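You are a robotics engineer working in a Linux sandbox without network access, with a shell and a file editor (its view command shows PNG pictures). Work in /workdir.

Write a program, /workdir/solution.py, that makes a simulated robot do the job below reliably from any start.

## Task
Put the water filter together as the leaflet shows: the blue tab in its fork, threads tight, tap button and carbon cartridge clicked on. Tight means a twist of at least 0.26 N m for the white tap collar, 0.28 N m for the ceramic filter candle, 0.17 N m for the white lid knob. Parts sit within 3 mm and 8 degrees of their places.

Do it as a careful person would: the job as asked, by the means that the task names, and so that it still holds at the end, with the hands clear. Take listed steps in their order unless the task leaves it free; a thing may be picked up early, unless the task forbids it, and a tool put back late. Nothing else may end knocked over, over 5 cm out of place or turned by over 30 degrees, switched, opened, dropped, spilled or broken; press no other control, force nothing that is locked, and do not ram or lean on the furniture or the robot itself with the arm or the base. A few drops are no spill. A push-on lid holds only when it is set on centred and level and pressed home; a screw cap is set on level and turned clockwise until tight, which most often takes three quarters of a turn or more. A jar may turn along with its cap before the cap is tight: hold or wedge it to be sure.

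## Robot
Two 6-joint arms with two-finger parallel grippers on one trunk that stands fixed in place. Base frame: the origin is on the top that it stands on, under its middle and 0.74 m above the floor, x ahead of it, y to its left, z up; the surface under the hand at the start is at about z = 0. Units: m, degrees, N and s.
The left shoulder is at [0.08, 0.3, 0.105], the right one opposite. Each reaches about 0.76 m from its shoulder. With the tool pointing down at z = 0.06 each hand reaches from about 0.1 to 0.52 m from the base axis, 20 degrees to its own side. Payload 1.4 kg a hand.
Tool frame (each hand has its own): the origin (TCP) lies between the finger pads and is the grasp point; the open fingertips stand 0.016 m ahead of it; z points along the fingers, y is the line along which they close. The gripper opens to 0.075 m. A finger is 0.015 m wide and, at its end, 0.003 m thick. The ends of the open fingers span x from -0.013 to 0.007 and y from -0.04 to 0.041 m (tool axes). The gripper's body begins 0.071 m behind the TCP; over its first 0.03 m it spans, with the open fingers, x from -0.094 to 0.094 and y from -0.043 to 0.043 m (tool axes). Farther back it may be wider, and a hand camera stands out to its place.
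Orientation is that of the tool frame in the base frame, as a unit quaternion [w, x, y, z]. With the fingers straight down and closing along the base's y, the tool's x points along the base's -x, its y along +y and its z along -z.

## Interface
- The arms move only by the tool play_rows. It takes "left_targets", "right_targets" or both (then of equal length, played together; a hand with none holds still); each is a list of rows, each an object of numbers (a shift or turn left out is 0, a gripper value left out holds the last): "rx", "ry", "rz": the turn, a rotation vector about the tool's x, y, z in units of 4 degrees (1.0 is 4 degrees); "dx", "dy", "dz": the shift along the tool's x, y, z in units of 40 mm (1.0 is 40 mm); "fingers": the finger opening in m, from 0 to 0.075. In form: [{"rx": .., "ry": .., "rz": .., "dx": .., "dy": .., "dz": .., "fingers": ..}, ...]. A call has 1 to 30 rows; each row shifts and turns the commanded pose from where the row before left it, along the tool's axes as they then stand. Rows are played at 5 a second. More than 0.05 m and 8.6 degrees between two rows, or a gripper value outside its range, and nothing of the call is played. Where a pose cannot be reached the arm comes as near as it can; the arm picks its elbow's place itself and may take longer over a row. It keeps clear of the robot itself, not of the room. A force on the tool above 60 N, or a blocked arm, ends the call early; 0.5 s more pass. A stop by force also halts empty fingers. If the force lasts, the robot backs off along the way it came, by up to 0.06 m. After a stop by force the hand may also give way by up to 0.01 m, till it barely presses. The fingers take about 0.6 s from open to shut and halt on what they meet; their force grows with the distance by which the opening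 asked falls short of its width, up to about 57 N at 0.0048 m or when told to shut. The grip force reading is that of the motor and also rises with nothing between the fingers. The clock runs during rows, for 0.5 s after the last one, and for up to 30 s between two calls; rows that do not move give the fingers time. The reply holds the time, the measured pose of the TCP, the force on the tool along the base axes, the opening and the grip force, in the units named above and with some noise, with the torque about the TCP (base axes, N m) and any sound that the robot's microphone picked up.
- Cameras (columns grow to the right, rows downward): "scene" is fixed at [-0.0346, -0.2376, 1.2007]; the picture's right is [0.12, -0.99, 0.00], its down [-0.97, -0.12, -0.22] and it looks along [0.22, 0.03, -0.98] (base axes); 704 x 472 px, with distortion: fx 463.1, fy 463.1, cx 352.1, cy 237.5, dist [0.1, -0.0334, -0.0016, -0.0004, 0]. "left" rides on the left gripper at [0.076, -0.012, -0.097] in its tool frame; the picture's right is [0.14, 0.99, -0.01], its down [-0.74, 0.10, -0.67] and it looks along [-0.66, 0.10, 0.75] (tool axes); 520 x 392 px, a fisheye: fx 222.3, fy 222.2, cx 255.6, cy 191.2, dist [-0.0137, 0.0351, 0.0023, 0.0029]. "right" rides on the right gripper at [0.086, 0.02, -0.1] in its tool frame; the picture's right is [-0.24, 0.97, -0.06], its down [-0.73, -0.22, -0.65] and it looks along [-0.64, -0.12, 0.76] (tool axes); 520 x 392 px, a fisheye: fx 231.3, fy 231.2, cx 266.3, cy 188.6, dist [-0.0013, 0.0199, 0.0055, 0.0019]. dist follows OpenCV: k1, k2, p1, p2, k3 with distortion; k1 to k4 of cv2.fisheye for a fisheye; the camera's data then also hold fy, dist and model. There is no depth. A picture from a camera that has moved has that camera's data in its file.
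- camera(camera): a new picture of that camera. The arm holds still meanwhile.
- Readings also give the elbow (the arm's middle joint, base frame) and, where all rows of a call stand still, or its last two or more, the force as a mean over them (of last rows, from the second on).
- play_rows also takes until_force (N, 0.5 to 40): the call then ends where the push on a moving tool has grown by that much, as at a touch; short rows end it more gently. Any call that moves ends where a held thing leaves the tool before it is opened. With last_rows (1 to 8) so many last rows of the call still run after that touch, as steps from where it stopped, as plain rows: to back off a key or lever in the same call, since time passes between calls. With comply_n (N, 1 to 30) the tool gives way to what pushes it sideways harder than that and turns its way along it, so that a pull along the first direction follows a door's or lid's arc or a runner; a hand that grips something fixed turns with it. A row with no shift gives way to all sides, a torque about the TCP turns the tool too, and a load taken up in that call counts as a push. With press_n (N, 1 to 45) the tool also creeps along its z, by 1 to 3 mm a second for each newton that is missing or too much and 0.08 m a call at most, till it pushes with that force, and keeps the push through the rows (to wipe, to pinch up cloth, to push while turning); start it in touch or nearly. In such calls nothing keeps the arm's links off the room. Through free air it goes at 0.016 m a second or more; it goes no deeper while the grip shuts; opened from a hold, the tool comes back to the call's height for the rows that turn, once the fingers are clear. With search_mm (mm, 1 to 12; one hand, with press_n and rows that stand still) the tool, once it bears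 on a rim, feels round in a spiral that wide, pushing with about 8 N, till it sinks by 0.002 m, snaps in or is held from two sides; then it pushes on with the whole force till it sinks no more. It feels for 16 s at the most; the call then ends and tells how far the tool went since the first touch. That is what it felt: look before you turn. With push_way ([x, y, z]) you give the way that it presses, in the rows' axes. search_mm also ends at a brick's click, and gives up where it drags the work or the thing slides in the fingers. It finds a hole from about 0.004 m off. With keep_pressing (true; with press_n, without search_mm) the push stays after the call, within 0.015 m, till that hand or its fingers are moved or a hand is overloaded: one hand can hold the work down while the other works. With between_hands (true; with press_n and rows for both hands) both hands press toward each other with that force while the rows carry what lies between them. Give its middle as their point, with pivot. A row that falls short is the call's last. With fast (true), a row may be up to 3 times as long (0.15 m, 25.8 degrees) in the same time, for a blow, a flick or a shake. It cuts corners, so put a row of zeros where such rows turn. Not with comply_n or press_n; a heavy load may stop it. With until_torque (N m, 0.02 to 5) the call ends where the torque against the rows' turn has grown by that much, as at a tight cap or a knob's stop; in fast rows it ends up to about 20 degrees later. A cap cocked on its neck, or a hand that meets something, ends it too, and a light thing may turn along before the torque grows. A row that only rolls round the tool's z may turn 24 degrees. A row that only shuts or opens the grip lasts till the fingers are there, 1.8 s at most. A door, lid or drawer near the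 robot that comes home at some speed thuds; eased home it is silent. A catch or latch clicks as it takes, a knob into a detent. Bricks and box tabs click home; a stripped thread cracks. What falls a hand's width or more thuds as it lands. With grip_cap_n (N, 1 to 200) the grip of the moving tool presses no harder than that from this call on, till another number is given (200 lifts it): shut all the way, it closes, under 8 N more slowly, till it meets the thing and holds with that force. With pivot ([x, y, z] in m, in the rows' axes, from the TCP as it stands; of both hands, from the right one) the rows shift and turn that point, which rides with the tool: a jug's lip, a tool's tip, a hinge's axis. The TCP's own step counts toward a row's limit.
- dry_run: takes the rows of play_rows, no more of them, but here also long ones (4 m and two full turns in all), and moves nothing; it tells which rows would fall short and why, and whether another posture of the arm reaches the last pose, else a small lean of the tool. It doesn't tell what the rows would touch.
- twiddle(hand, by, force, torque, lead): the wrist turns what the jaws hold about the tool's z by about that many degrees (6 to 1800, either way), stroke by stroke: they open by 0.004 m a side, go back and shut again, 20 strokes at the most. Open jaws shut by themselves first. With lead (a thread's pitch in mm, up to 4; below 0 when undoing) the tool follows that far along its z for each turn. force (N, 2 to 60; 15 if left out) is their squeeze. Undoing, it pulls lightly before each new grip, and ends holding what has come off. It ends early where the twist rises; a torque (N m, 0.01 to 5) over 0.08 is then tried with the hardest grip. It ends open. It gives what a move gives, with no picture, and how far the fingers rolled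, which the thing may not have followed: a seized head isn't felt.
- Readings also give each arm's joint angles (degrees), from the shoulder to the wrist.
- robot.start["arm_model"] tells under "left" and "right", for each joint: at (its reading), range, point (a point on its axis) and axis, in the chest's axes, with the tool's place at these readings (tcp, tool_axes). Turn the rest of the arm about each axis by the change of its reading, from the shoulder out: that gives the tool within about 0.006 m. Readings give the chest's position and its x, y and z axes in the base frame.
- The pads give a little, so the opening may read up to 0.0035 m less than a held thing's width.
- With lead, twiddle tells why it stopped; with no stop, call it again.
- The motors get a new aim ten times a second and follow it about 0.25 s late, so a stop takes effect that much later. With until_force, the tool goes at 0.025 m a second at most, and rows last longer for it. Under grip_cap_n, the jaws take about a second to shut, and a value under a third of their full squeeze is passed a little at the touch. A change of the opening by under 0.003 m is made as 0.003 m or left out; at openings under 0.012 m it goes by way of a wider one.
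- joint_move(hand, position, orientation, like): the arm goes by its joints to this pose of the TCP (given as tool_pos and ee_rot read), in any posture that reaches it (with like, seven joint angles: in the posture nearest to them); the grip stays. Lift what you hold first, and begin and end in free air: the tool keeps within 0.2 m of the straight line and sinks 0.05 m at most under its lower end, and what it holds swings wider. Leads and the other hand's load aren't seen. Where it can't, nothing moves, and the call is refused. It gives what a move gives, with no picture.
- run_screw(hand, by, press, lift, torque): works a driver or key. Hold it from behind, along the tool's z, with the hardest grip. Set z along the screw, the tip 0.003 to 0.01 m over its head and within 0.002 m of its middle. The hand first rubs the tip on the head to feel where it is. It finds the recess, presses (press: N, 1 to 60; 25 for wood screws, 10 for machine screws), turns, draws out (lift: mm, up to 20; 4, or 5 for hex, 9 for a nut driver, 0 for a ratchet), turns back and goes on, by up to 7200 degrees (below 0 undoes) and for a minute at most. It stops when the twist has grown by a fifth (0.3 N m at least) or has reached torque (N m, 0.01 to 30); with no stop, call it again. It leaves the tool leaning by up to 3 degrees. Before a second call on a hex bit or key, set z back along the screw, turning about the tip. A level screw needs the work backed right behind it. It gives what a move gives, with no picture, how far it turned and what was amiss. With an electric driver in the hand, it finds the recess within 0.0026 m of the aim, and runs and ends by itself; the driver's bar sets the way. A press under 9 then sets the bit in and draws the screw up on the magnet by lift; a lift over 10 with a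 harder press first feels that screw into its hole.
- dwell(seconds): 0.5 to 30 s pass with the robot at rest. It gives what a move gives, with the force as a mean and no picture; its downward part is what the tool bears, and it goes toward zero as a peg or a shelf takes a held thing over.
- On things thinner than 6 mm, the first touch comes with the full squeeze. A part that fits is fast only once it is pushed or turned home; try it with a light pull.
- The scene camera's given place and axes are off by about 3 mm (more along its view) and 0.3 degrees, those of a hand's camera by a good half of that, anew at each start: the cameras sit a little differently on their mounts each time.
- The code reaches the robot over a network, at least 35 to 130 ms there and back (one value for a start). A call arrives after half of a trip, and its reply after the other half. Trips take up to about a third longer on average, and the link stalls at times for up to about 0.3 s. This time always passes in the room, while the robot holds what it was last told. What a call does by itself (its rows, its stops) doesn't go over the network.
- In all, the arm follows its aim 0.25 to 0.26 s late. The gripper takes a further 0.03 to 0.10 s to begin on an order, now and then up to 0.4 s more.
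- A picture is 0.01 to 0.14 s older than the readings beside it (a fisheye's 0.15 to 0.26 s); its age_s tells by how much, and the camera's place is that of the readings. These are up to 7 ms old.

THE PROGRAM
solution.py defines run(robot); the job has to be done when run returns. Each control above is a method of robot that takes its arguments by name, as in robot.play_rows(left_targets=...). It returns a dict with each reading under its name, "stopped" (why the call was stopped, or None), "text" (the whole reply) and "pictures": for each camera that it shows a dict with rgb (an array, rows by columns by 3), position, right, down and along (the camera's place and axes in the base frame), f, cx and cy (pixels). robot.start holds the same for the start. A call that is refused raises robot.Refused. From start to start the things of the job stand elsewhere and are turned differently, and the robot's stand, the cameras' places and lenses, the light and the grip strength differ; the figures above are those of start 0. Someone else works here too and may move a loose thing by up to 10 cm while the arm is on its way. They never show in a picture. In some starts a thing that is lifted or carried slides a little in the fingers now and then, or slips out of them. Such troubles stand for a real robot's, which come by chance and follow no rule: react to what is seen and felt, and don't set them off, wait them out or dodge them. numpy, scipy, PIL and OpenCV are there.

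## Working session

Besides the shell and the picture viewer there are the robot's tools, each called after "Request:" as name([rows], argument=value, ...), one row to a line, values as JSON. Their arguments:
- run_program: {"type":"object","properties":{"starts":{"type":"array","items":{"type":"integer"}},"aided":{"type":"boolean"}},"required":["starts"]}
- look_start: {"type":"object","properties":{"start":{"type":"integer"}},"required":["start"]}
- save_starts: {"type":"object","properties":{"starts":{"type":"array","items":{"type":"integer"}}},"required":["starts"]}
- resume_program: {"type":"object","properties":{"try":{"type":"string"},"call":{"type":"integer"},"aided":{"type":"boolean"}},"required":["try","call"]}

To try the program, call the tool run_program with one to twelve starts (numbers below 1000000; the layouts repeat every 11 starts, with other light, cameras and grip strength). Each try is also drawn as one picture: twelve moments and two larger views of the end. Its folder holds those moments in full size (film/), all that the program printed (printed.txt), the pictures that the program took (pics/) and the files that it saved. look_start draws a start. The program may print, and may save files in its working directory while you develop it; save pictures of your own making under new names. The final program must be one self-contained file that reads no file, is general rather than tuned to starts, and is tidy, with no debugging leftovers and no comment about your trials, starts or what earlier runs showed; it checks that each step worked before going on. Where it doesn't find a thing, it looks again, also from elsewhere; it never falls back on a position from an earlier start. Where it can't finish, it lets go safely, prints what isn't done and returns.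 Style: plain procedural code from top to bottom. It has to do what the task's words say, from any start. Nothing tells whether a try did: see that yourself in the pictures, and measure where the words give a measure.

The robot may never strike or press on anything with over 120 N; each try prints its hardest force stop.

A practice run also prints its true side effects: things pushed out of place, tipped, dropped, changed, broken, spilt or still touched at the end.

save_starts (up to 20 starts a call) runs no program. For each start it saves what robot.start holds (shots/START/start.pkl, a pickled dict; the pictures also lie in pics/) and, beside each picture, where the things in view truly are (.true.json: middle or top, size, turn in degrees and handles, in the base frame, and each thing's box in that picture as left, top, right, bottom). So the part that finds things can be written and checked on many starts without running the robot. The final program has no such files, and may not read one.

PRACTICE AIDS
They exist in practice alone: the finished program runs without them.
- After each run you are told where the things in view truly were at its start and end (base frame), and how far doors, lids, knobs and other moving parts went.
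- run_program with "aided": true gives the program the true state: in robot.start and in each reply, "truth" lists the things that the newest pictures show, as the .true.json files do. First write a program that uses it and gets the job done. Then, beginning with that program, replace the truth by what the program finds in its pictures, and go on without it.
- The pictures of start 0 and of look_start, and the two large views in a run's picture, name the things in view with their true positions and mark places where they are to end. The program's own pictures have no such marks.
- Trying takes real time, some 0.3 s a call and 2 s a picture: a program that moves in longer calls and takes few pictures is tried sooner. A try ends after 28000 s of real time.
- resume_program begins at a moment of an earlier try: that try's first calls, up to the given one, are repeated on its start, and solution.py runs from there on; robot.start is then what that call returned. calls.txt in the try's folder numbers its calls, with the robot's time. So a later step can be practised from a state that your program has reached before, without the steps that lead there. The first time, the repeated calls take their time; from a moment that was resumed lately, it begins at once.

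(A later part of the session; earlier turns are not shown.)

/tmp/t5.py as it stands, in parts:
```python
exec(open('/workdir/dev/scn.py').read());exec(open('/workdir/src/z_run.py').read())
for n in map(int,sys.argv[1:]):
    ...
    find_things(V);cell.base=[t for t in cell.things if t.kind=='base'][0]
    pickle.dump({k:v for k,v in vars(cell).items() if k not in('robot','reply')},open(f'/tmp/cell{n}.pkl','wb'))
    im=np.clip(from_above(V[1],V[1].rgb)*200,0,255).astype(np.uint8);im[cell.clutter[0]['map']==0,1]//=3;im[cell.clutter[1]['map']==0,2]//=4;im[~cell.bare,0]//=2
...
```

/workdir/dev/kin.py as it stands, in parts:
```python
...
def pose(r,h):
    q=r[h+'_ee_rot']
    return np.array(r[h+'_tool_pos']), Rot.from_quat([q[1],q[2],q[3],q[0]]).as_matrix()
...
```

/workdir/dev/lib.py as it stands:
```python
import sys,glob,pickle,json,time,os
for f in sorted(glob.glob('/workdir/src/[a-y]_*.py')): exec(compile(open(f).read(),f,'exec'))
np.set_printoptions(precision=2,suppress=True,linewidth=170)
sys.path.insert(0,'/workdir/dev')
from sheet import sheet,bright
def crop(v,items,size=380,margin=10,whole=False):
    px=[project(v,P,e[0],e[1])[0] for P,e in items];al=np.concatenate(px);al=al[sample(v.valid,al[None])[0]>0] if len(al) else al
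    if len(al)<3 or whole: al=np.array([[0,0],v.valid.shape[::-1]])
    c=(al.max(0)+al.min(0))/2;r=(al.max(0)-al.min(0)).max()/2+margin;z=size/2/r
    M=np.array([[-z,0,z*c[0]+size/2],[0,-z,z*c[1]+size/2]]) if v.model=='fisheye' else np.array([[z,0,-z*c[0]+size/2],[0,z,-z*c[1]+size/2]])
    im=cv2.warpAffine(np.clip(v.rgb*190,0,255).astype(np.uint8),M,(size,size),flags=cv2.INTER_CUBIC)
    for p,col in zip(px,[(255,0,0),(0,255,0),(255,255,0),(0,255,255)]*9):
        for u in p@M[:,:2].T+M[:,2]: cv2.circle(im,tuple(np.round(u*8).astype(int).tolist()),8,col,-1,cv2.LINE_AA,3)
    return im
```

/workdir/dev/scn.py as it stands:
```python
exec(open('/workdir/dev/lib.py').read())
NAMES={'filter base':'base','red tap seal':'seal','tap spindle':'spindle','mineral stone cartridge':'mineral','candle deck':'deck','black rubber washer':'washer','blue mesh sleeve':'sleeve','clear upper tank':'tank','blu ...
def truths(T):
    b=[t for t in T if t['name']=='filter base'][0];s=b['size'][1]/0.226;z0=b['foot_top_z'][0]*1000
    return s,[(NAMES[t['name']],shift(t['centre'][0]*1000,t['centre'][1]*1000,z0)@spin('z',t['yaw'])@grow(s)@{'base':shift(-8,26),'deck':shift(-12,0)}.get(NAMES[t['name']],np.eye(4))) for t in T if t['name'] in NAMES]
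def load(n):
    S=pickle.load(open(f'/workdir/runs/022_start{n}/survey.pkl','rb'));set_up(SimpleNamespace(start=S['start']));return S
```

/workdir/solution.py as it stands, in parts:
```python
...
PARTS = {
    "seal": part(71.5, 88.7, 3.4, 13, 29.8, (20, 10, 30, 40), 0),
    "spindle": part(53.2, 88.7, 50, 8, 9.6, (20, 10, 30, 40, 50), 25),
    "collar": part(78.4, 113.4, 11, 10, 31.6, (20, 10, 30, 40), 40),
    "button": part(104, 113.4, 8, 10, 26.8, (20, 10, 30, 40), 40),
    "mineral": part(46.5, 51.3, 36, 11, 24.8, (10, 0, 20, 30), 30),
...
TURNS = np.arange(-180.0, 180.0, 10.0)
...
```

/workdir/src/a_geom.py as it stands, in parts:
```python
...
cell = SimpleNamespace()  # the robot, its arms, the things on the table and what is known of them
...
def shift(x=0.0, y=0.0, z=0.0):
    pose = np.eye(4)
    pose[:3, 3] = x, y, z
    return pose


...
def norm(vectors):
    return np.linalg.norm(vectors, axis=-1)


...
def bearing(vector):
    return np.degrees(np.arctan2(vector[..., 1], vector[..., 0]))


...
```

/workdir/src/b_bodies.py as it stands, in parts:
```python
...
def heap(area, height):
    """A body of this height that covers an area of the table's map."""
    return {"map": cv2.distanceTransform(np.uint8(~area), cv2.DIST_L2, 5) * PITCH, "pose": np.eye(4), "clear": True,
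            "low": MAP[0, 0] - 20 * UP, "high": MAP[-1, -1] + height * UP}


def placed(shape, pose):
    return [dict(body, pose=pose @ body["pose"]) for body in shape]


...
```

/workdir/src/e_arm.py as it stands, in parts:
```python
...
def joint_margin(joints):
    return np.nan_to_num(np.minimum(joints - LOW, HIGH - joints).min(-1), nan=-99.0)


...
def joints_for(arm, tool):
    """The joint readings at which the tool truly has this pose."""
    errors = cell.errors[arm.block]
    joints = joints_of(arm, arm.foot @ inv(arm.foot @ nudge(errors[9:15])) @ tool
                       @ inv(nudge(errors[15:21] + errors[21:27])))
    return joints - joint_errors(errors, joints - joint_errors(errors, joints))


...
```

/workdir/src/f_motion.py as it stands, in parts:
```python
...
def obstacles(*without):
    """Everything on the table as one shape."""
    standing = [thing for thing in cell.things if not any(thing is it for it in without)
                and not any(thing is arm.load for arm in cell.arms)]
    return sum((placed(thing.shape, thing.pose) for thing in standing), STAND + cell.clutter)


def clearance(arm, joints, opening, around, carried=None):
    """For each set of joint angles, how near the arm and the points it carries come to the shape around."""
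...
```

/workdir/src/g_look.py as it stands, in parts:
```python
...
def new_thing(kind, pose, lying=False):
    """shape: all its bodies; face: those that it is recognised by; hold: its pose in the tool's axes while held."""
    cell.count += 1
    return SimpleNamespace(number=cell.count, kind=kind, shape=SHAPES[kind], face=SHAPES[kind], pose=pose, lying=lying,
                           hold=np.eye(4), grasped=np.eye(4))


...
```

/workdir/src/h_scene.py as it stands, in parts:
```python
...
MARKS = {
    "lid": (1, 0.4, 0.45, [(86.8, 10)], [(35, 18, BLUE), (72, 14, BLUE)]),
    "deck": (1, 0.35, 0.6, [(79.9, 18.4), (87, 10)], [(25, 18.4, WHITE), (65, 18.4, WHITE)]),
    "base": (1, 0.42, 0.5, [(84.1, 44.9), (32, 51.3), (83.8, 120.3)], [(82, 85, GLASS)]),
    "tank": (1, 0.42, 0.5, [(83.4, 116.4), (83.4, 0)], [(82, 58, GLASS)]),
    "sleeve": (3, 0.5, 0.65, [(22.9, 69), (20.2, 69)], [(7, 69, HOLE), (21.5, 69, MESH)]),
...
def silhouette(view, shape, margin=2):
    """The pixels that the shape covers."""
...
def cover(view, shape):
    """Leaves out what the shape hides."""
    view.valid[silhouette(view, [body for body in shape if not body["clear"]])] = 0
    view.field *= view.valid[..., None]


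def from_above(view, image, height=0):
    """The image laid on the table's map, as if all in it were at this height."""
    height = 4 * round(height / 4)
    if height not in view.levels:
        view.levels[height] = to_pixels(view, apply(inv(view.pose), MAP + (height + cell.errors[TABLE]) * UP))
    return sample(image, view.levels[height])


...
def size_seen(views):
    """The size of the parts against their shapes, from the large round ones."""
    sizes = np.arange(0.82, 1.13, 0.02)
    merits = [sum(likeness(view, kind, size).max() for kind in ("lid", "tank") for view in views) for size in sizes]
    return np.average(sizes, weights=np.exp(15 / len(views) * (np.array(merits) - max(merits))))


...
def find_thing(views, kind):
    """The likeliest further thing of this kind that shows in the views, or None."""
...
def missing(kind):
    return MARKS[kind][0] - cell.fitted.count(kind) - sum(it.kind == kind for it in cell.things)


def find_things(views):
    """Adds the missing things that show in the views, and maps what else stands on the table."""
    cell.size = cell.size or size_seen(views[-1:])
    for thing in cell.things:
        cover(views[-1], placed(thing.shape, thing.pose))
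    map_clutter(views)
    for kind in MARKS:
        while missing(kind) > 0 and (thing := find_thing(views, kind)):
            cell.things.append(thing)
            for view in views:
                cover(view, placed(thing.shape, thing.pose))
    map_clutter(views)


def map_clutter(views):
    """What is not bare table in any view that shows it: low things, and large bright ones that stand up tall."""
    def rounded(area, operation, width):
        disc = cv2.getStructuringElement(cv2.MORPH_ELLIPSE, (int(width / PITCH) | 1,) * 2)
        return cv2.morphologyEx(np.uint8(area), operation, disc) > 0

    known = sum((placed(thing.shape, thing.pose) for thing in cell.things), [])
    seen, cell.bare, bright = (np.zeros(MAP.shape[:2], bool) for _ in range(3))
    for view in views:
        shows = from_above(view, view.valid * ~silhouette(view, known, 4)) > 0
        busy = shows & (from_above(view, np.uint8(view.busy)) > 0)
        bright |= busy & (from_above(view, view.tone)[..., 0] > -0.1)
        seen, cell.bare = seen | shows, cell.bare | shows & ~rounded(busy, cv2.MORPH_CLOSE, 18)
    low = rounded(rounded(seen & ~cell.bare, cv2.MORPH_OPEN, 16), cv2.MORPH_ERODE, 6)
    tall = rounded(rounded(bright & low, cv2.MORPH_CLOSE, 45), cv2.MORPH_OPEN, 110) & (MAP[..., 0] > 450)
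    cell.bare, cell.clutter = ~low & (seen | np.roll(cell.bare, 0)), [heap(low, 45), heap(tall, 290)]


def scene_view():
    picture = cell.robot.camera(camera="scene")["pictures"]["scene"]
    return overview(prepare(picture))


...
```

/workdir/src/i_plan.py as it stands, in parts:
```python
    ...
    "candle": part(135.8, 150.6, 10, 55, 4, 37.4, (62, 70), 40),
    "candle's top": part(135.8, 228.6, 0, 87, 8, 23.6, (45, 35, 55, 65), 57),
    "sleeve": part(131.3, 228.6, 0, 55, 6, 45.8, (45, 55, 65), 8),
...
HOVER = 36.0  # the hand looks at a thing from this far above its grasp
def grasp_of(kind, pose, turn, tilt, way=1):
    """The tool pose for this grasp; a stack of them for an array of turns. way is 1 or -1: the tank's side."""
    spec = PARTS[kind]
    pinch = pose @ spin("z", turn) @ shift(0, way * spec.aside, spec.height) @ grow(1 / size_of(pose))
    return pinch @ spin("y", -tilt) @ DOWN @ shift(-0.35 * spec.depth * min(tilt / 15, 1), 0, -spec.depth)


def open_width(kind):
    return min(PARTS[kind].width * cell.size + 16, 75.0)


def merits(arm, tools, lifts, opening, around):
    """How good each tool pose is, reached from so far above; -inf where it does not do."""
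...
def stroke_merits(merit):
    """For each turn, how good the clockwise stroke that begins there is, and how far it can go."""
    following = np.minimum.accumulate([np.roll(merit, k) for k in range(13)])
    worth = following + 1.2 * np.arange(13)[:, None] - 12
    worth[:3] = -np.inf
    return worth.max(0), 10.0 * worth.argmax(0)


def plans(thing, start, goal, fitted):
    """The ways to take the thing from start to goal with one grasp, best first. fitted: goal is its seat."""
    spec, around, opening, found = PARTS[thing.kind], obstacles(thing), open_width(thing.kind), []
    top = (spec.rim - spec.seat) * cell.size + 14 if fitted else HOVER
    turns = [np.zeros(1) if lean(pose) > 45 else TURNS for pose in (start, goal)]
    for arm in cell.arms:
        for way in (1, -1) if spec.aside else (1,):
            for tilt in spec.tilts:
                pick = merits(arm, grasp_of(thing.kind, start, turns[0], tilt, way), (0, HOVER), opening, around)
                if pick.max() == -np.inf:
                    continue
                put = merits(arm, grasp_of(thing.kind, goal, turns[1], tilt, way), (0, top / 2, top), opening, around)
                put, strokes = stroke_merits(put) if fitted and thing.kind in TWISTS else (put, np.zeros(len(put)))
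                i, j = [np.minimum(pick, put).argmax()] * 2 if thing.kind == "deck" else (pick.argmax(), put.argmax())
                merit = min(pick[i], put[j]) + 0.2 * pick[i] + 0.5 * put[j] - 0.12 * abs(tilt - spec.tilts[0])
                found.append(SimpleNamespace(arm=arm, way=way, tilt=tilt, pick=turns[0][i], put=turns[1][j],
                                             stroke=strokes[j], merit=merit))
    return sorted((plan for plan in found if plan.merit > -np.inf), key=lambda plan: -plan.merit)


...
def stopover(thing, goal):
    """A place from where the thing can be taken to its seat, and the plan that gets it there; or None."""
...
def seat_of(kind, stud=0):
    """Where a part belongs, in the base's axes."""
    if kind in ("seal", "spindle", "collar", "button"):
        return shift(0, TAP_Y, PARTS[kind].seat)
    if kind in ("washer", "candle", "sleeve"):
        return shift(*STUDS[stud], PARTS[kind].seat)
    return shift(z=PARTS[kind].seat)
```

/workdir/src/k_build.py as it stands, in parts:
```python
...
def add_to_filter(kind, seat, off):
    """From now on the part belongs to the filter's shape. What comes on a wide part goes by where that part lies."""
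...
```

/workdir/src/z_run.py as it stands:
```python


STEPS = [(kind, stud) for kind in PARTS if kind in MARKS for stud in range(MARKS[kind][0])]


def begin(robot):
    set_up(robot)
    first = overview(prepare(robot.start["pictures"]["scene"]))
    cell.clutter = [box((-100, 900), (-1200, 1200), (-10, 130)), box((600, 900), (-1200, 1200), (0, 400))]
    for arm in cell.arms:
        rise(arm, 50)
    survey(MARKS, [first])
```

View /tmp/m.png

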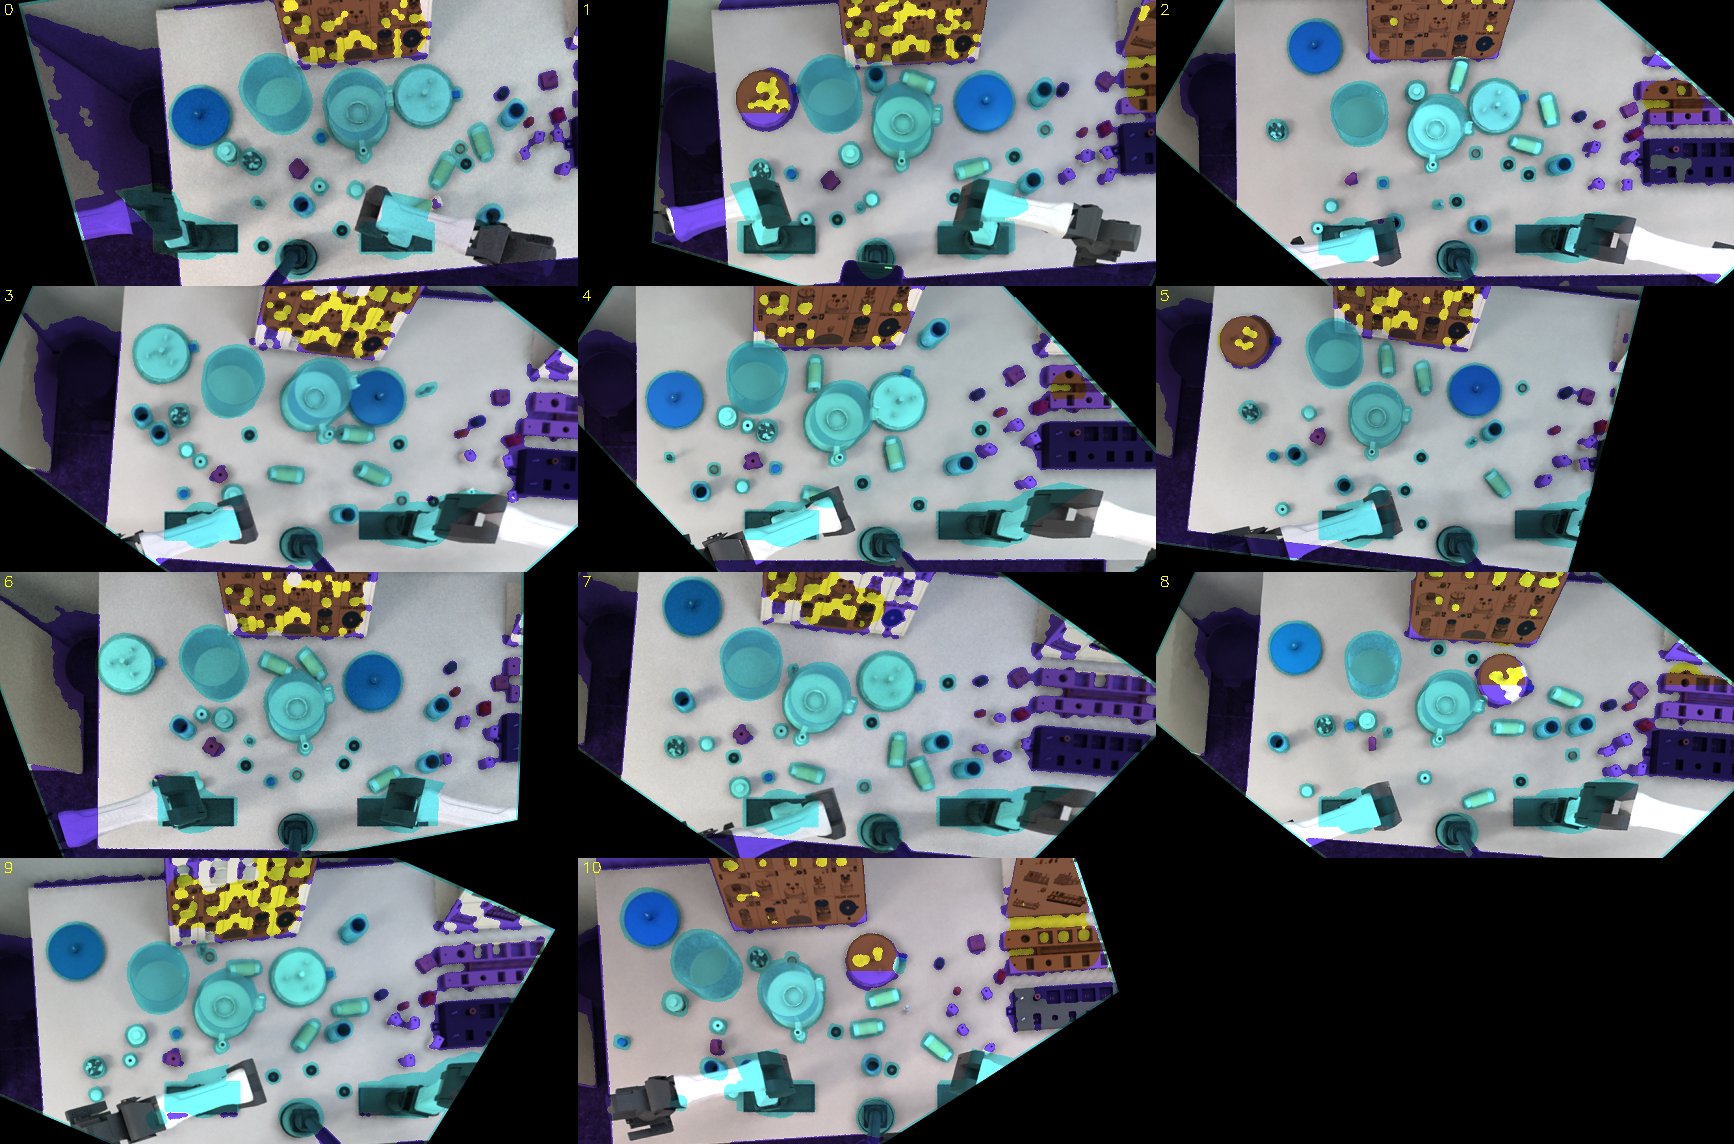

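```bash
cd /workdir; python3 - <<'E'
p='src/h_scene.py';s=open(p).read()
a=s.index('def find_things(');b=s.index('def scene_view')
s=s[:a]+'''def find_things(views):
    """Adds the missing things that show in the views, and maps what else stands on the table."""
    cell.size, cell.clutter = cell.size or size_seen(views[-1:]), []
    for thing in cell.things:
        cover(views[-1], placed(thing.shape, thing.pose))
    for kinds in (list(MARKS)[:4], list(MARKS)[4:]):
        for kind in kinds:
            while missing(kind) > 0 and (thing := find_thing(views, kind)):
                cell.things.append(thing)
                for view in views:
                    cover(view, placed(thing.shape, thing.pose))
        map_clutter(views)


def map_clutter(views):
    """Maps what is not bare table in any view that shows it: low things, and large bright ones that stand tall."""
    def morphed(area, operation, width):
        disc = cv2.getStructuringElement(cv2.MORPH_ELLIPSE, (int(width / PITCH) | 1,) * 2)
        return cv2.morphologyEx(np.uint8(area), operation, disc) > 0

    known = sum((placed(thing.shape, thing.pose) for thing in cell.things), [])
    seen, bare, bright = (np.zeros(MAP.shape[:2], bool) for _ in range(3))
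    for view in views:
        shows = from_above(view, view.valid * ~silhouette(view, known, 4)) > 0
        busy = shows & (from_above(view, np.uint8(view.busy)) > 0)
        bright |= busy & (from_above(view, view.tone)[..., 0] > 0)
        seen, bare = seen | shows, bare | shows & ~morphed(busy, cv2.MORPH_CLOSE, 18)
    low = morphed(morphed(seen & ~bare, cv2.MORPH_OPEN, 16), cv2.MORPH_ERODE, 6)
    tall = morphed(bright & ~bare & (MAP[..., 0] > 450), cv2.MORPH_CLOSE, 60)
    tall &= morphed(morphed(tall, cv2.MORPH_OPEN, 110), cv2.MORPH_DILATE, 50)
    cell.clutter = [heap(low, 45), heap(tall, 290)]
    cell.bare = ~low & ~tall & (from_above(views[0], np.ones_like(views[0].valid)) > 0)


'''+s[b:]
open(p,'w').write(s)
E
cat > /tmp/t6.py <<'E'
exec(open('/workdir/dev/scn.py').read());exec(open('/workdir/src/z_run.py').read())
for n in map(int,sys.argv[1:]):
    S=load(n);vars(cell).update(pickle.load(open(f'/tmp/cell{n}.pkl','rb')));s,T=truths(S['truth']);out=[];t0=time.time()
    for k,q in T:
        if missing(k) and k!='candle' and all(norm(q[:2,3]-t.pose[:2,3])>25 for t in cell.things): cell.things.append(new_thing(k,q))
    for kind,stud in STEPS:
        seat=seat_of(kind,stud);loose=[t for t in cell.things if t.kind==kind];tag='none'
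        if loose:
            ways=[(p,t) for t in loose for p in plans(t,t.pose,cell.base.pose@seat,True)[:1]];tag=''
            if not ways:
                for t in loose:
                    if stop:=stopover(t,cell.base.pose@seat):
                        t.pose=stop[0];tag=f'VIA{stop[1].arm.name[0]}{stop[1].merit:.0f}({t.pose[0,3]:.0f},{t.pose[1,3]:.0f})';ways=[(plans(t,t.pose,cell.base.pose@seat,True)[0],t)];break
            if ways:
                p,t=max(ways,key=lambda w:w[0].merit);tag+=f'{p.arm.name[0]}{p.merit:.0f}'+(f'/{p.stroke:.0f}' if p.stroke else '');cell.things.remove(t)
            else: tag='FAIL'+str([t.pose[:2,3].round() for t in loose]);cell.things.remove(loose[0])
        if kind=='candle':
            tag+='s'+str(max((round(float(w.max())) if w.max()>-99 else -99,int(st[w.argmax()]),a.name[0],tilt) for a in cell.arms for tilt in PARTS["candle's top"].tilts for w,st in [stroke_merits(merits(a,grasp_of("candle's top",cell.base.pose@seat,TURNS,tilt),(0,20),35,obstacles()))])).replace(' ','').replace("'",'')
        add_to_filter(kind,seat,np.zeros(6));out.append(kind[:3]+':'+tag)
    print(n,cell.base.pose[:2,3].round(),f'{time.time()-t0:.0f}s',' '.join(out))
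E
export OMP_NUM_THREADS=1; (python3 /tmp/t5.py 0 1 2 3 4 5; python3 /tmp/t6.py 0 1 2 3 4 5) > /tmp/o1 2>&1 & (python3 /tmp/t5.py 6 7 8 9 10;python3 /tmp/t6.py 6 7 8 9 10) > /tmp/o2 2>&1; wait; cat /tmp/o1 /tmp/o2 | sed 's/array//g'
```

```text
Still running in the background as job /tmp/bash_jobs.1000/b0dc1f96aefa (pid 4297).
```

```bash
cat /tmp/o1 /tmp/o2 | sed 's/array//g'; ps aux | grep t6 | head
```

```text
0 ['candle']
1 []
2 []
3 ['washer']
4 []
5 []
6 ['knob', 'carbon']
7 []
8 []
9 []
10 ['sleeve']
6 [365.   6.] 111s sea:r27 spi:l26 col:l22/80 but:r30 min:l33 car:FAIL[([146., 404.])] dec:l33 was:FAIL[([ 264., -170.]), ([ 208., -140.]), ([203., 162.])] was:FAIL[([ 208., -140.]), ([203., 162.])] was:FAIL[([203., 162.])] can:FAIL[([520., 106.]), ([538., -15.]), ([ 134., -224.])]s(20,120,r,65) can:FAIL[([538., -15.]), ([ 134., -224.])]s(20,110,r,65) can:FAIL[([ 134., -224.])]s(20,120,l,65) sle:r26 sle:l35 sle:r33 tan:l35 lid:r35 kno:none
7 [391. 198.] 66s sea:l28 spi:l21 col:l15/30 but:FAIL[([166., 333.])] min:l33 car:l34 dec:l34 was:FAIL[([227., 440.]), ([335.,  16.]), ([ 456., -218.])] was:FAIL[([335.,  16.]), ([ 456., -218.])] was:FAIL[([ 456., -218.])] can:l32/120s(20,120,l,65) can:VIAr26(302,-0)l30/100s(20,120,l,65) can:FAIL[([ 215., -113.])]s(19,100,r,65) sle:l26 sle:l33 sle:l35 tan:l34 lid:FAIL[([685., 566.])] kno:l24/50
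8 [378.  36.] 58s sea:r26 spi:l25 col:l25/120 but:l28 min:l33 car:l32 dec:r34 was:FAIL[([ 154., -202.]), ([530., -55.]), ([559.,  50.])] was:FAIL[([530., -55.]), ([559.,  50.])] was:FAIL[([559.,  50.])] can:FAIL[([ 110., -107.]), ([ 316., -119.]), ([ 415., -294.])]s(20,120,l,65) can:FAIL[([ 316., -119.]), ([ 415., -294.])]s(21,120,r,65) can:FAIL[([ 415., -294.])]s(20,120,r,65) sle:r33 sle:l34 sle:r34 tan:l34 lid:l35 kno:l22/70
9 [328. 234.] 89s sea:l23 spi:l21 col:l10/30 but:l24 min:l35 car:l33 dec:l34 was:FAIL[([125.,  79.]), ([  80., -140.]), ([145., -38.])] was:FAIL[([  80., -140.]), ([145., -38.])] was:FAIL[([145., -38.])] can:FAIL[([448., 215.]), ([ 336., -192.]), ([213.,   7.])]s(18,100,l,65) can:FAIL[([ 336., -192.]), ([213.,   7.])]s(18,100,l,65) can:FAIL[([213.,   7.])]s(19,100,r,65) sle:l26 sle:l32 sle:l22 tan:l35 lid:l35 kno:l23/40
10 [359. 248.] 80s sea:FAIL[([484., 260.])] spi:l26 col:l22/120 but:l30 min:l35 car:l27 dec:l34 was:FAIL[([146., -47.]), ([263., 125.]), ([ 45., 608.])] was:FAIL[([263., 125.]), ([ 45., 608.])] was:FAIL[([ 45., 608.])] can:FAIL[([263.,  68.]), ([ 237., -154.]), ([373., -64.])]s(19,110,l,65) can:FAIL[([ 237., -154.]), ([373., -64.])]s(18,100,l,65) can:FAIL[([373., -64.])]s(18,90,r,65) sle:l26 sle:l32 sle:FAIL[([146., 378.])] tan:l34 lid:l33 kno:FAIL[([ 75., 434.])]
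agent     4328  0.0  0.0   4320  2596 ?        S    05:43   0:00 grep t6
```

```bash
cd /workdir; kill -- -$(cat /tmp/bash_jobs.1000/b0dc1f96aefa/pid); cat /tmp/o1 | sed 's/array//g' | tail -n +7; sed -i 's/grasp_of(thing.kind, goal, turns\[1\], tilt, way), (0, top \/ 2, top)/grasp_of(thing.kind, goal, turns[1], tilt, way), (3, top \/ 2, top)/' src/i_plan.py
cat > /tmp/t7.py <<'E'
exec(open('/workdir/dev/scn.py').read());exec(open('/workdir/src/z_run.py').read())
def diag(kind,pose,lifts,around,turns=TURNS,tilts=None):
    for arm in cell.arms:
        o=[]
        for tilt in tilts or PARTS[kind].tilts:
            tools=grasp_of(kind,pose,turns,tilt);J=np.array([joints_for(arm,shift(z=l)@tools) for l in lifts]);m=joint_margin(J).min(0)
            ok=m>-8
            if not ok.any(): continue
            g=np.full(len(m),-99.);g[ok]=clearance(arm,J[:,ok].reshape(-1,6),open_width(kind),around).reshape(len(lifts),-1).min(0)
            i=np.minimum(m,g).argmax();o.append(f't{tilt}:m{m[i]:.0f} g{g[i]:.0f} q{np.round(J[0,i]).astype(int).tolist()}')
        print('   ',arm.name,*o)
def at(n,kind):
    S=load(n);vars(cell).update(pickle.load(open(f'/tmp/cell{n}.pkl','rb')))
    for k,stud in STEPS:
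        if k==kind: return
        ts=[t for t in cell.things if t.kind==k]
        if ts: cell.things.remove(ts[0])
        add_to_filter(k,seat_of(k,stud),np.zeros(6))
if __name__=='__main__':
  for n,kind in((7,'button'),(7,'lid'),(10,'seal'),(10,'knob')):
    at(n,kind);t=[t for t in cell.things if t.kind==kind][0];print(n,kind,t.pose[:2,3]);diag(kind,t.pose,(0,HOVER),obstacles(t),tilts=(-10,0,10,20,40,60,70))
  for n in (6,8):
    at(n,'candle')
    for t in cell.things:
        if t.kind=='candle': print(n,'candle',t.pose[:2,3],bearing(t.pose[:3,2]));diag('candle',t.pose,(0,HOVER),obstacles(t),np.zeros(1),(62,70,80,90))
    print('put');diag('candle',cell.base.pose@seat_of('candle',0),(3,14,28),obstacles(),tilts=(50,56,62,70))
E
python3 /tmp/t7.py
```

```text
7 button [166.31 333.5 ]
    left t-10:m20 g11 q[-38, -15, 146, 58, 85, 32] t0:m22 g6 q[-32, -26, 149, 57, 90, 38] t10:m23 g-0 q[-22, -35, 152, 55, 96, 37] t20:m14 g-7 q[-26, -35, 152, 65, 70, -96] t40:m-4 g-9 q[-56, -23, 151, 72, 55, -122]
    right t60:m69 g-28 q[81, 49, 79, -8, 91, 0] t70:m42 g-52 q[70, 57, 71, -8, 44, -22]
7 lid [684.77 565.8 ]
    left t60:m43 g-15 q[-28, 61, 51, 11, 66, -15] t70:m45 g-39 q[-14, 63, 54, 1, 133, 20]
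    right
10 seal [484.01 260.43]
    left t-10:m11 g8 q[-4, 45, 69, 70, 81, 66] t0:m13 g5 q[1, 44, 69, 67, 90, 51] t10:m22 g-1 q[4, 37, 79, 58, 98, 53] t20:m43 g-6 q[5, 28, 94, 38, 88, -5] t40:m3 g-2 q[-5, 45, 69, 78, 52, -109] t60:m43 g-35 q[19, 16, 132, -17, 131, 30] t70:m11 g-61 q[26, 45, 84, 67, 159, 107]
    right t60:m34 g-33 q[49, 68, 42, 11, 72, -11] t70:m57 g-59 q[51, 61, 66, -16, 81, -3]
10 knob [ 74.95 433.5 ]
    left t-10:m19 g11 q[-89, -7, 136, 60, 88, 11] t0:m23 g7 q[-90, -18, 142, 56, 90, 20] t10:m25 g-2 q[-87, -29, 147, 53, 95, 33] t20:m23 g-4 q[-79, -39, 152, 52, 103, 39] t40:m-5 g-11 q[-53, -16, 145, 72, 125, 123] t60:m-8 g-23 q[-20, -19, 158, 72, 145, 126]
    right t70:m12 g-45 q[84, 77, 29, 6, 65, -10]
6 candle [519.74 105.55] -112.71174731251625
    left
    right
6 candle [538.37 -14.97] -141.36550340287073
    left
    right
6 candle [ 134.28 -224.34] -57.632881055782775
    left
    right t62:m16 g-20 q[-23, -2, 143, 62, 75, 31] t70:m17 g-16 q[-19, -11, 146, 61, 78, 37] t80:m18 g-3 q[-13, -21, 148, 60, 83, 45] t90:m18 g-8 q[-3, -31, 151, 60, 90, 54]
put
    left t50:m29 g22 q[31, 20, 74, 52, 50, -44] t56:m23 g22 q[28, 24, 70, 58, 39, -57] t62:m31 g22 q[26, 22, 77, 50, 33, -55] t70:m24 g22 q[24, 19, 87, 37, 26, -49]
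    right t50:m28 g22 q[51, 19, 76, 54, 131, 47] t56:m37 g22 q[53, 16, 83, 45, 136, 45] t62:m66 g22 q[47, 0, 109, 11, 112, 12] t70:m57 g22 q[30, -2, 118, -2, 60, -12]
8 candle [ 110.28 -106.81] 108.03732902703543
    left
    right t62:m5 g-25 q[90, 33, 99, 76, 98, -16] t70:m12 g-16 q[89, 25, 105, 69, 96, -18] t80:m20 g-10 q[88, 16, 113, 60, 93, -20] t90:m28 g-6 q[86, 7, 121, 51, 90, -22]
8 candle [ 316.3  -119.21] -92.16902329252655
    left
    right t62:m22 g-18 q[3, 5, 135, 37, 62, 96] t70:m18 g-11 q[7, 3, 133, 41, 70, 100] t80:m12 g3 q[13, 3, 129, 46, 80, 106] t90:m7 g6 q[19, 4, 125, 51, 90, 111]
8 candle [ 415.45 -294.24] -105.93487273932178
    left
    right t62:m28 g-11 q[-27, 26, 108, 52, 63, 78] t70:m28 g1 q[-24, 23, 108, 52, 70, 82] t80:m27 g5 q[-19, 20, 108, 53, 80, 87] t90:m26 g10 q[-14, 19, 107, 54, 90, 92]
put
    left t50:m26 g22 q[28, 21, 76, 56, 46, -54] t56:m34 g22 q[26, 19, 83, 48, 41, -52] t62:m33 g22 q[25, 16, 89, 40, 35, -50] t70:m23 g22 q[58, 17, 92, 35, 155, 52]
    right t50:m44 g22 q[33, 15, 87, 38, 58, -32] t56:m52 g22 q[31, 11, 95, 28, 54, -30] t62:m48 g22 q[30, 8, 102, 17, 50, -27] t70:m43 g22 q[28, 6, 112, 1, 45, -21]
```

```bash
cd /workdir; ls; wc -l src/*; cat src/a_geom.py src/b_bodies.py
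```

```text
__pycache__
dev
exp
old
pics
runs
shots
solution.py
src
start0
   85 src/a_geom.py
  119 src/b_bodies.py
  171 src/c_vision.py
   70 src/d_shapes.py
  117 src/e_arm.py
  172 src/f_motion.py
  139 src/g_look.py
  241 src/h_scene.py
  119 src/i_plan.py
   96 src/j_hands.py
  197 src/k_build.py
   12 src/z_run.py
 1538 total
"""Puts the water filter together in the leaflet's order. Lengths are in mm, angles in degrees."""
from types import SimpleNamespace

import cv2
import numpy as np
from numpy.linalg import inv
from scipy import ndimage
from scipy.spatial import ConvexHull
from scipy.spatial.transform import Rotation

UP = np.array([0.0, 0.0, 1.0])
cell = SimpleNamespace()  # the robot, its arms, the things on the table and what is known of them


class Trouble(Exception):
    """A step did not work out."""


class Lost(Trouble):
    """A thing is not where it was last seen."""


# ---------------------------------------------------------------- poses
# A pose is a 4 x 4 matrix. A thing's pose also holds its size against the shapes given below.

def shift(x=0.0, y=0.0, z=0.0):
    pose = np.eye(4)
    pose[:3, 3] = x, y, z
    return pose


def spin(axis, degrees):
    """The turn about the axis "x", "y" or "z"; a stack of them for an array of angles."""
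    i, j = {"x": (1, 2), "y": (2, 0), "z": (0, 1)}[axis]
    pose = np.tile(np.eye(4), np.shape(degrees) + (1, 1))
    pose[..., i, i] = pose[..., j, j] = np.cos(np.radians(degrees))
    pose[..., j, i] = np.sin(np.radians(degrees))
    pose[..., i, j] = -pose[..., j, i]
    return pose


def nudge(offset):
    """The pose with this shift (first three values) and rotation vector (last three)."""
    pose = shift(*offset[:3])
    pose[:3, :3] = cv2.Rodrigues(np.radians(np.array(offset[3:6], float)))[0]
    return pose


def offset_of(pose):
    return np.r_[pose[:3, 3], Rotation.from_matrix(pose[:3, :3]).as_rotvec(degrees=True)]


def grow(factor):
    return np.diag([factor, factor, factor, 1.0])


def size_of(pose):
    return norm(pose[:3, 0])


def apply(pose, points):
    return np.asarray(points, float) @ np.swapaxes(pose[..., :3, :3], -1, -2) + (
        pose[:3, 3] if pose.ndim == 2 else pose[..., None, :3, 3])


def norm(vectors):
    return np.linalg.norm(vectors, axis=-1)


def wrap(degrees):
    return (degrees + 180.0) % 360.0 - 180.0


def bearing(vector):
    return np.degrees(np.arctan2(vector[..., 1], vector[..., 0]))


def lean(pose):
    return np.degrees(np.arccos(np.clip(pose[2, 2] / size_of(pose), -1, 1)))


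def slopes_of(function, values):
    """The derivatives of the function by each of the values, along the last axis."""
    here = function(values)
    return np.stack([function(values + 1e-3 * step) - here for step in np.eye(len(values))], -1) * 1e3


# ---------------------------------------------------------------- shapes: lists of bodies

FAR = 60.0  # distances to a shape are known up to this
PITCH = 2.0  # of the table's map
MAP = np.stack(np.meshgrid(np.arange(-80, 800, PITCH), np.arange(-860, 920, PITCH), 0.0, indexing="ij"), -1)[:, :, 0]


def circle(radius, height, count):
    angles = np.arange(count) * 2 * np.pi / count
    return np.stack([radius * np.cos(angles), radius * np.sin(angles), np.full(count, float(height))], 1)


def lathe(profile, x=0.0, y=0.0, clear=False):
    """A body of revolution. profile: corners (radius, height, weight of that edge), clockwise from the top."""
    corners = np.array(profile, float)
    (radius, top), bottom = corners[:, :2].max(0), corners[:, 1].min()
    grid = np.zeros((int((top - bottom + 2 * FAR) * 5) + 2, int((radius + FAR) * 5) + 2), np.uint8)
    cv2.fillPoly(grid, [np.round((corners[:, :2] + (0, FAR - bottom)) * 5).astype(np.int32)], 1)
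    outside, within = (cv2.distanceTransform(mask, cv2.DIST_L2, 5) for mask in (1 - grid, grid))
    return {"corners": corners, "grid": (outside - np.maximum(within - 1, 0)) / 5, "pose": shift(x, y), "clear": clear,
            "low": np.array([-radius, -radius, bottom]), "high": np.array([radius, radius, top]),
            "points": np.concatenate([circle(r, z, 20) for r, z, _ in corners])}


def post(x, y, radius, top, bottom=0.0):
    return lathe([(0, top, 0), (radius, top, 1), (radius, bottom, 1), (0, bottom, 0)], x, y)


def hull(corners, weight=1.0):
    """A convex body with these corners; its sharp edges count with this weight."""
    corners = np.array(corners, float)
    body = ConvexHull(corners)
    lines = [corners[np.delete(face, k)] for i, face in enumerate(body.simplices)
             for k, j in enumerate(body.neighbors[i])
             if j > i and weight and body.equations[i, :3] @ body.equations[j, :3] < 0.9]
    return {"planes": np.unique(body.equations.round(5), axis=0), "lines": lines, "weight": weight, "points": corners,
            "pose": np.eye(4), "clear": False, "low": corners.min(0), "high": corners.max(0)}


def box(xs, ys, zs, weight=1.0):
    return hull([(x, y, z) for x in xs for y in ys for z in zs], weight)


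def heap(area, height):
    """A body of this height that covers an area of the table's map."""
    return {"map": cv2.distanceTransform(np.uint8(~area), cv2.DIST_L2, 5) * PITCH, "pose": np.eye(4), "clear": True,
            "low": MAP[0, 0] - 20 * UP, "high": MAP[-1, -1] + height * UP}


def placed(shape, pose):
    return [dict(body, pose=pose @ body["pose"]) for body in shape]


def distances(shape, points, most=FAR):
    """How far each point lies outside the shape, up to most."""
    flat = points.reshape(-1, 3)
    nearest = np.full(len(flat), most)
    for body in shape:
        size = size_of(body["pose"])
        middle = apply(body["pose"], (body["low"] + body["high"]) / 2)
        near = np.flatnonzero(np.abs(flat[:, 1] - middle[1]) < size * norm(body["high"] - body["low"]) / 2 + most)
        local = apply(inv(body["pose"]), flat[near])
        within = np.all((local > body["low"] - most) & (local < body["high"] + most), -1)
        near, local = near[within], local[within]
        if "planes" in body:
            found = (local @ body["planes"][:, :3].T + body["planes"][:, 3]).max(1)
        elif "map" in body:
            cells = ((local[:, :2] - body["low"][:2]) / PITCH + 0.5).astype(int).clip(0, np.array(body["map"].shape) - 1)
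            found = np.maximum(body["map"][cells[:, 0], cells[:, 1]], local[:, 2] - body["high"][2])
        else:
            column = np.minimum(np.hypot(local[:, 0], local[:, 1]), body["high"][0] + FAR) * 5 + 0.5
            found = body["grid"][((local[:, 2] - body["low"][2] + FAR) * 5 + 0.5).astype(int), column.astype(int)]
        nearest[near] = np.minimum(nearest[near], found * size)
    return nearest.reshape(points.shape[:-1])


def body_outline(body, eye, spacing):
    """Pieces of a body's edges and flanks as seen from eye: each its points, directions and weight."""
    lines = [(a, b, body["weight"]) for a, b in body.get("lines", [])]
    corners = body.get("corners", np.zeros((0, 3)))
    facing = np.arctan2(eye[1], eye[0])
    for (r, z, weight), (r2, z2, _) in zip(corners, np.roll(corners, -1, 0)):
        if r > 0 and weight > 0:
            count = int(np.clip(2 * np.pi * r / spacing, 10, 120))
            a = facing + np.arange(count) * 2 * np.pi / count
            yield (np.stack([r * np.cos(a), r * np.sin(a), z + 0 * a], 1),
                   np.stack([-np.sin(a), np.cos(a), 0 * a], 1), weight)
        if z - z2 > 0.5 and max(r, r2) > 0:
            cosine = (r + (r2 - r) * (eye[2] - z) / (z2 - z)) / max(np.hypot(*eye[:2]), 1e-6)
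            for a in (facing + np.arccos(cosine) * side for side in (1, -1) if abs(cosine) < 1):
                out = np.array([np.cos(a), np.sin(a), 0.0])
                lines.append((r * out + z * UP, r2 * out + z2 * UP, 1.0))
    for a, b, weight in lines:
        count = int(norm(b - a) / spacing + 0.3)
        yield (a + (np.arange(count)[:, None] + 0.5) / max(count, 1) * (b - a),
               np.tile((b - a) / norm(b - a), (count, 1)), weight)


def outline(shape, eye, pitch):
    """Points on the shape's edges and flanks, pitch apart as seen from eye, with directions and weights."""
    points, ways, weights = [], [], []
    for body in shape:
        local = apply(inv(body["pose"]), eye)
        for piece, way, weight in body_outline(body, local, pitch * norm(local - (body["low"] + body["high"]) / 2)):
            points.append(apply(body["pose"], piece))
            ways.append(way @ body["pose"][:3, :3].T)
            weights.append(np.full(len(piece), float(weight)))
    return np.concatenate(points), np.concatenate(ways), np.concatenate(weights)


def hidden(screen, points, eye, length=330):
    """Which points the screen, a shape, hides from eye."""
    length = min(norm(points - eye).max(initial=0) - 25, length)
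    steps = np.r_[0.7, 1.3, np.arange(2.0, 30.0, 1.4), np.arange(30.0, length, 3.0)]
    rays = (eye - points) / norm(eye - points)[:, None]
    along = points[:, None] + rays[:, None] * steps[:, None]
    return (distances([body for body in screen if not body["clear"]], along, 0.0) < -0.15).any(1)
```

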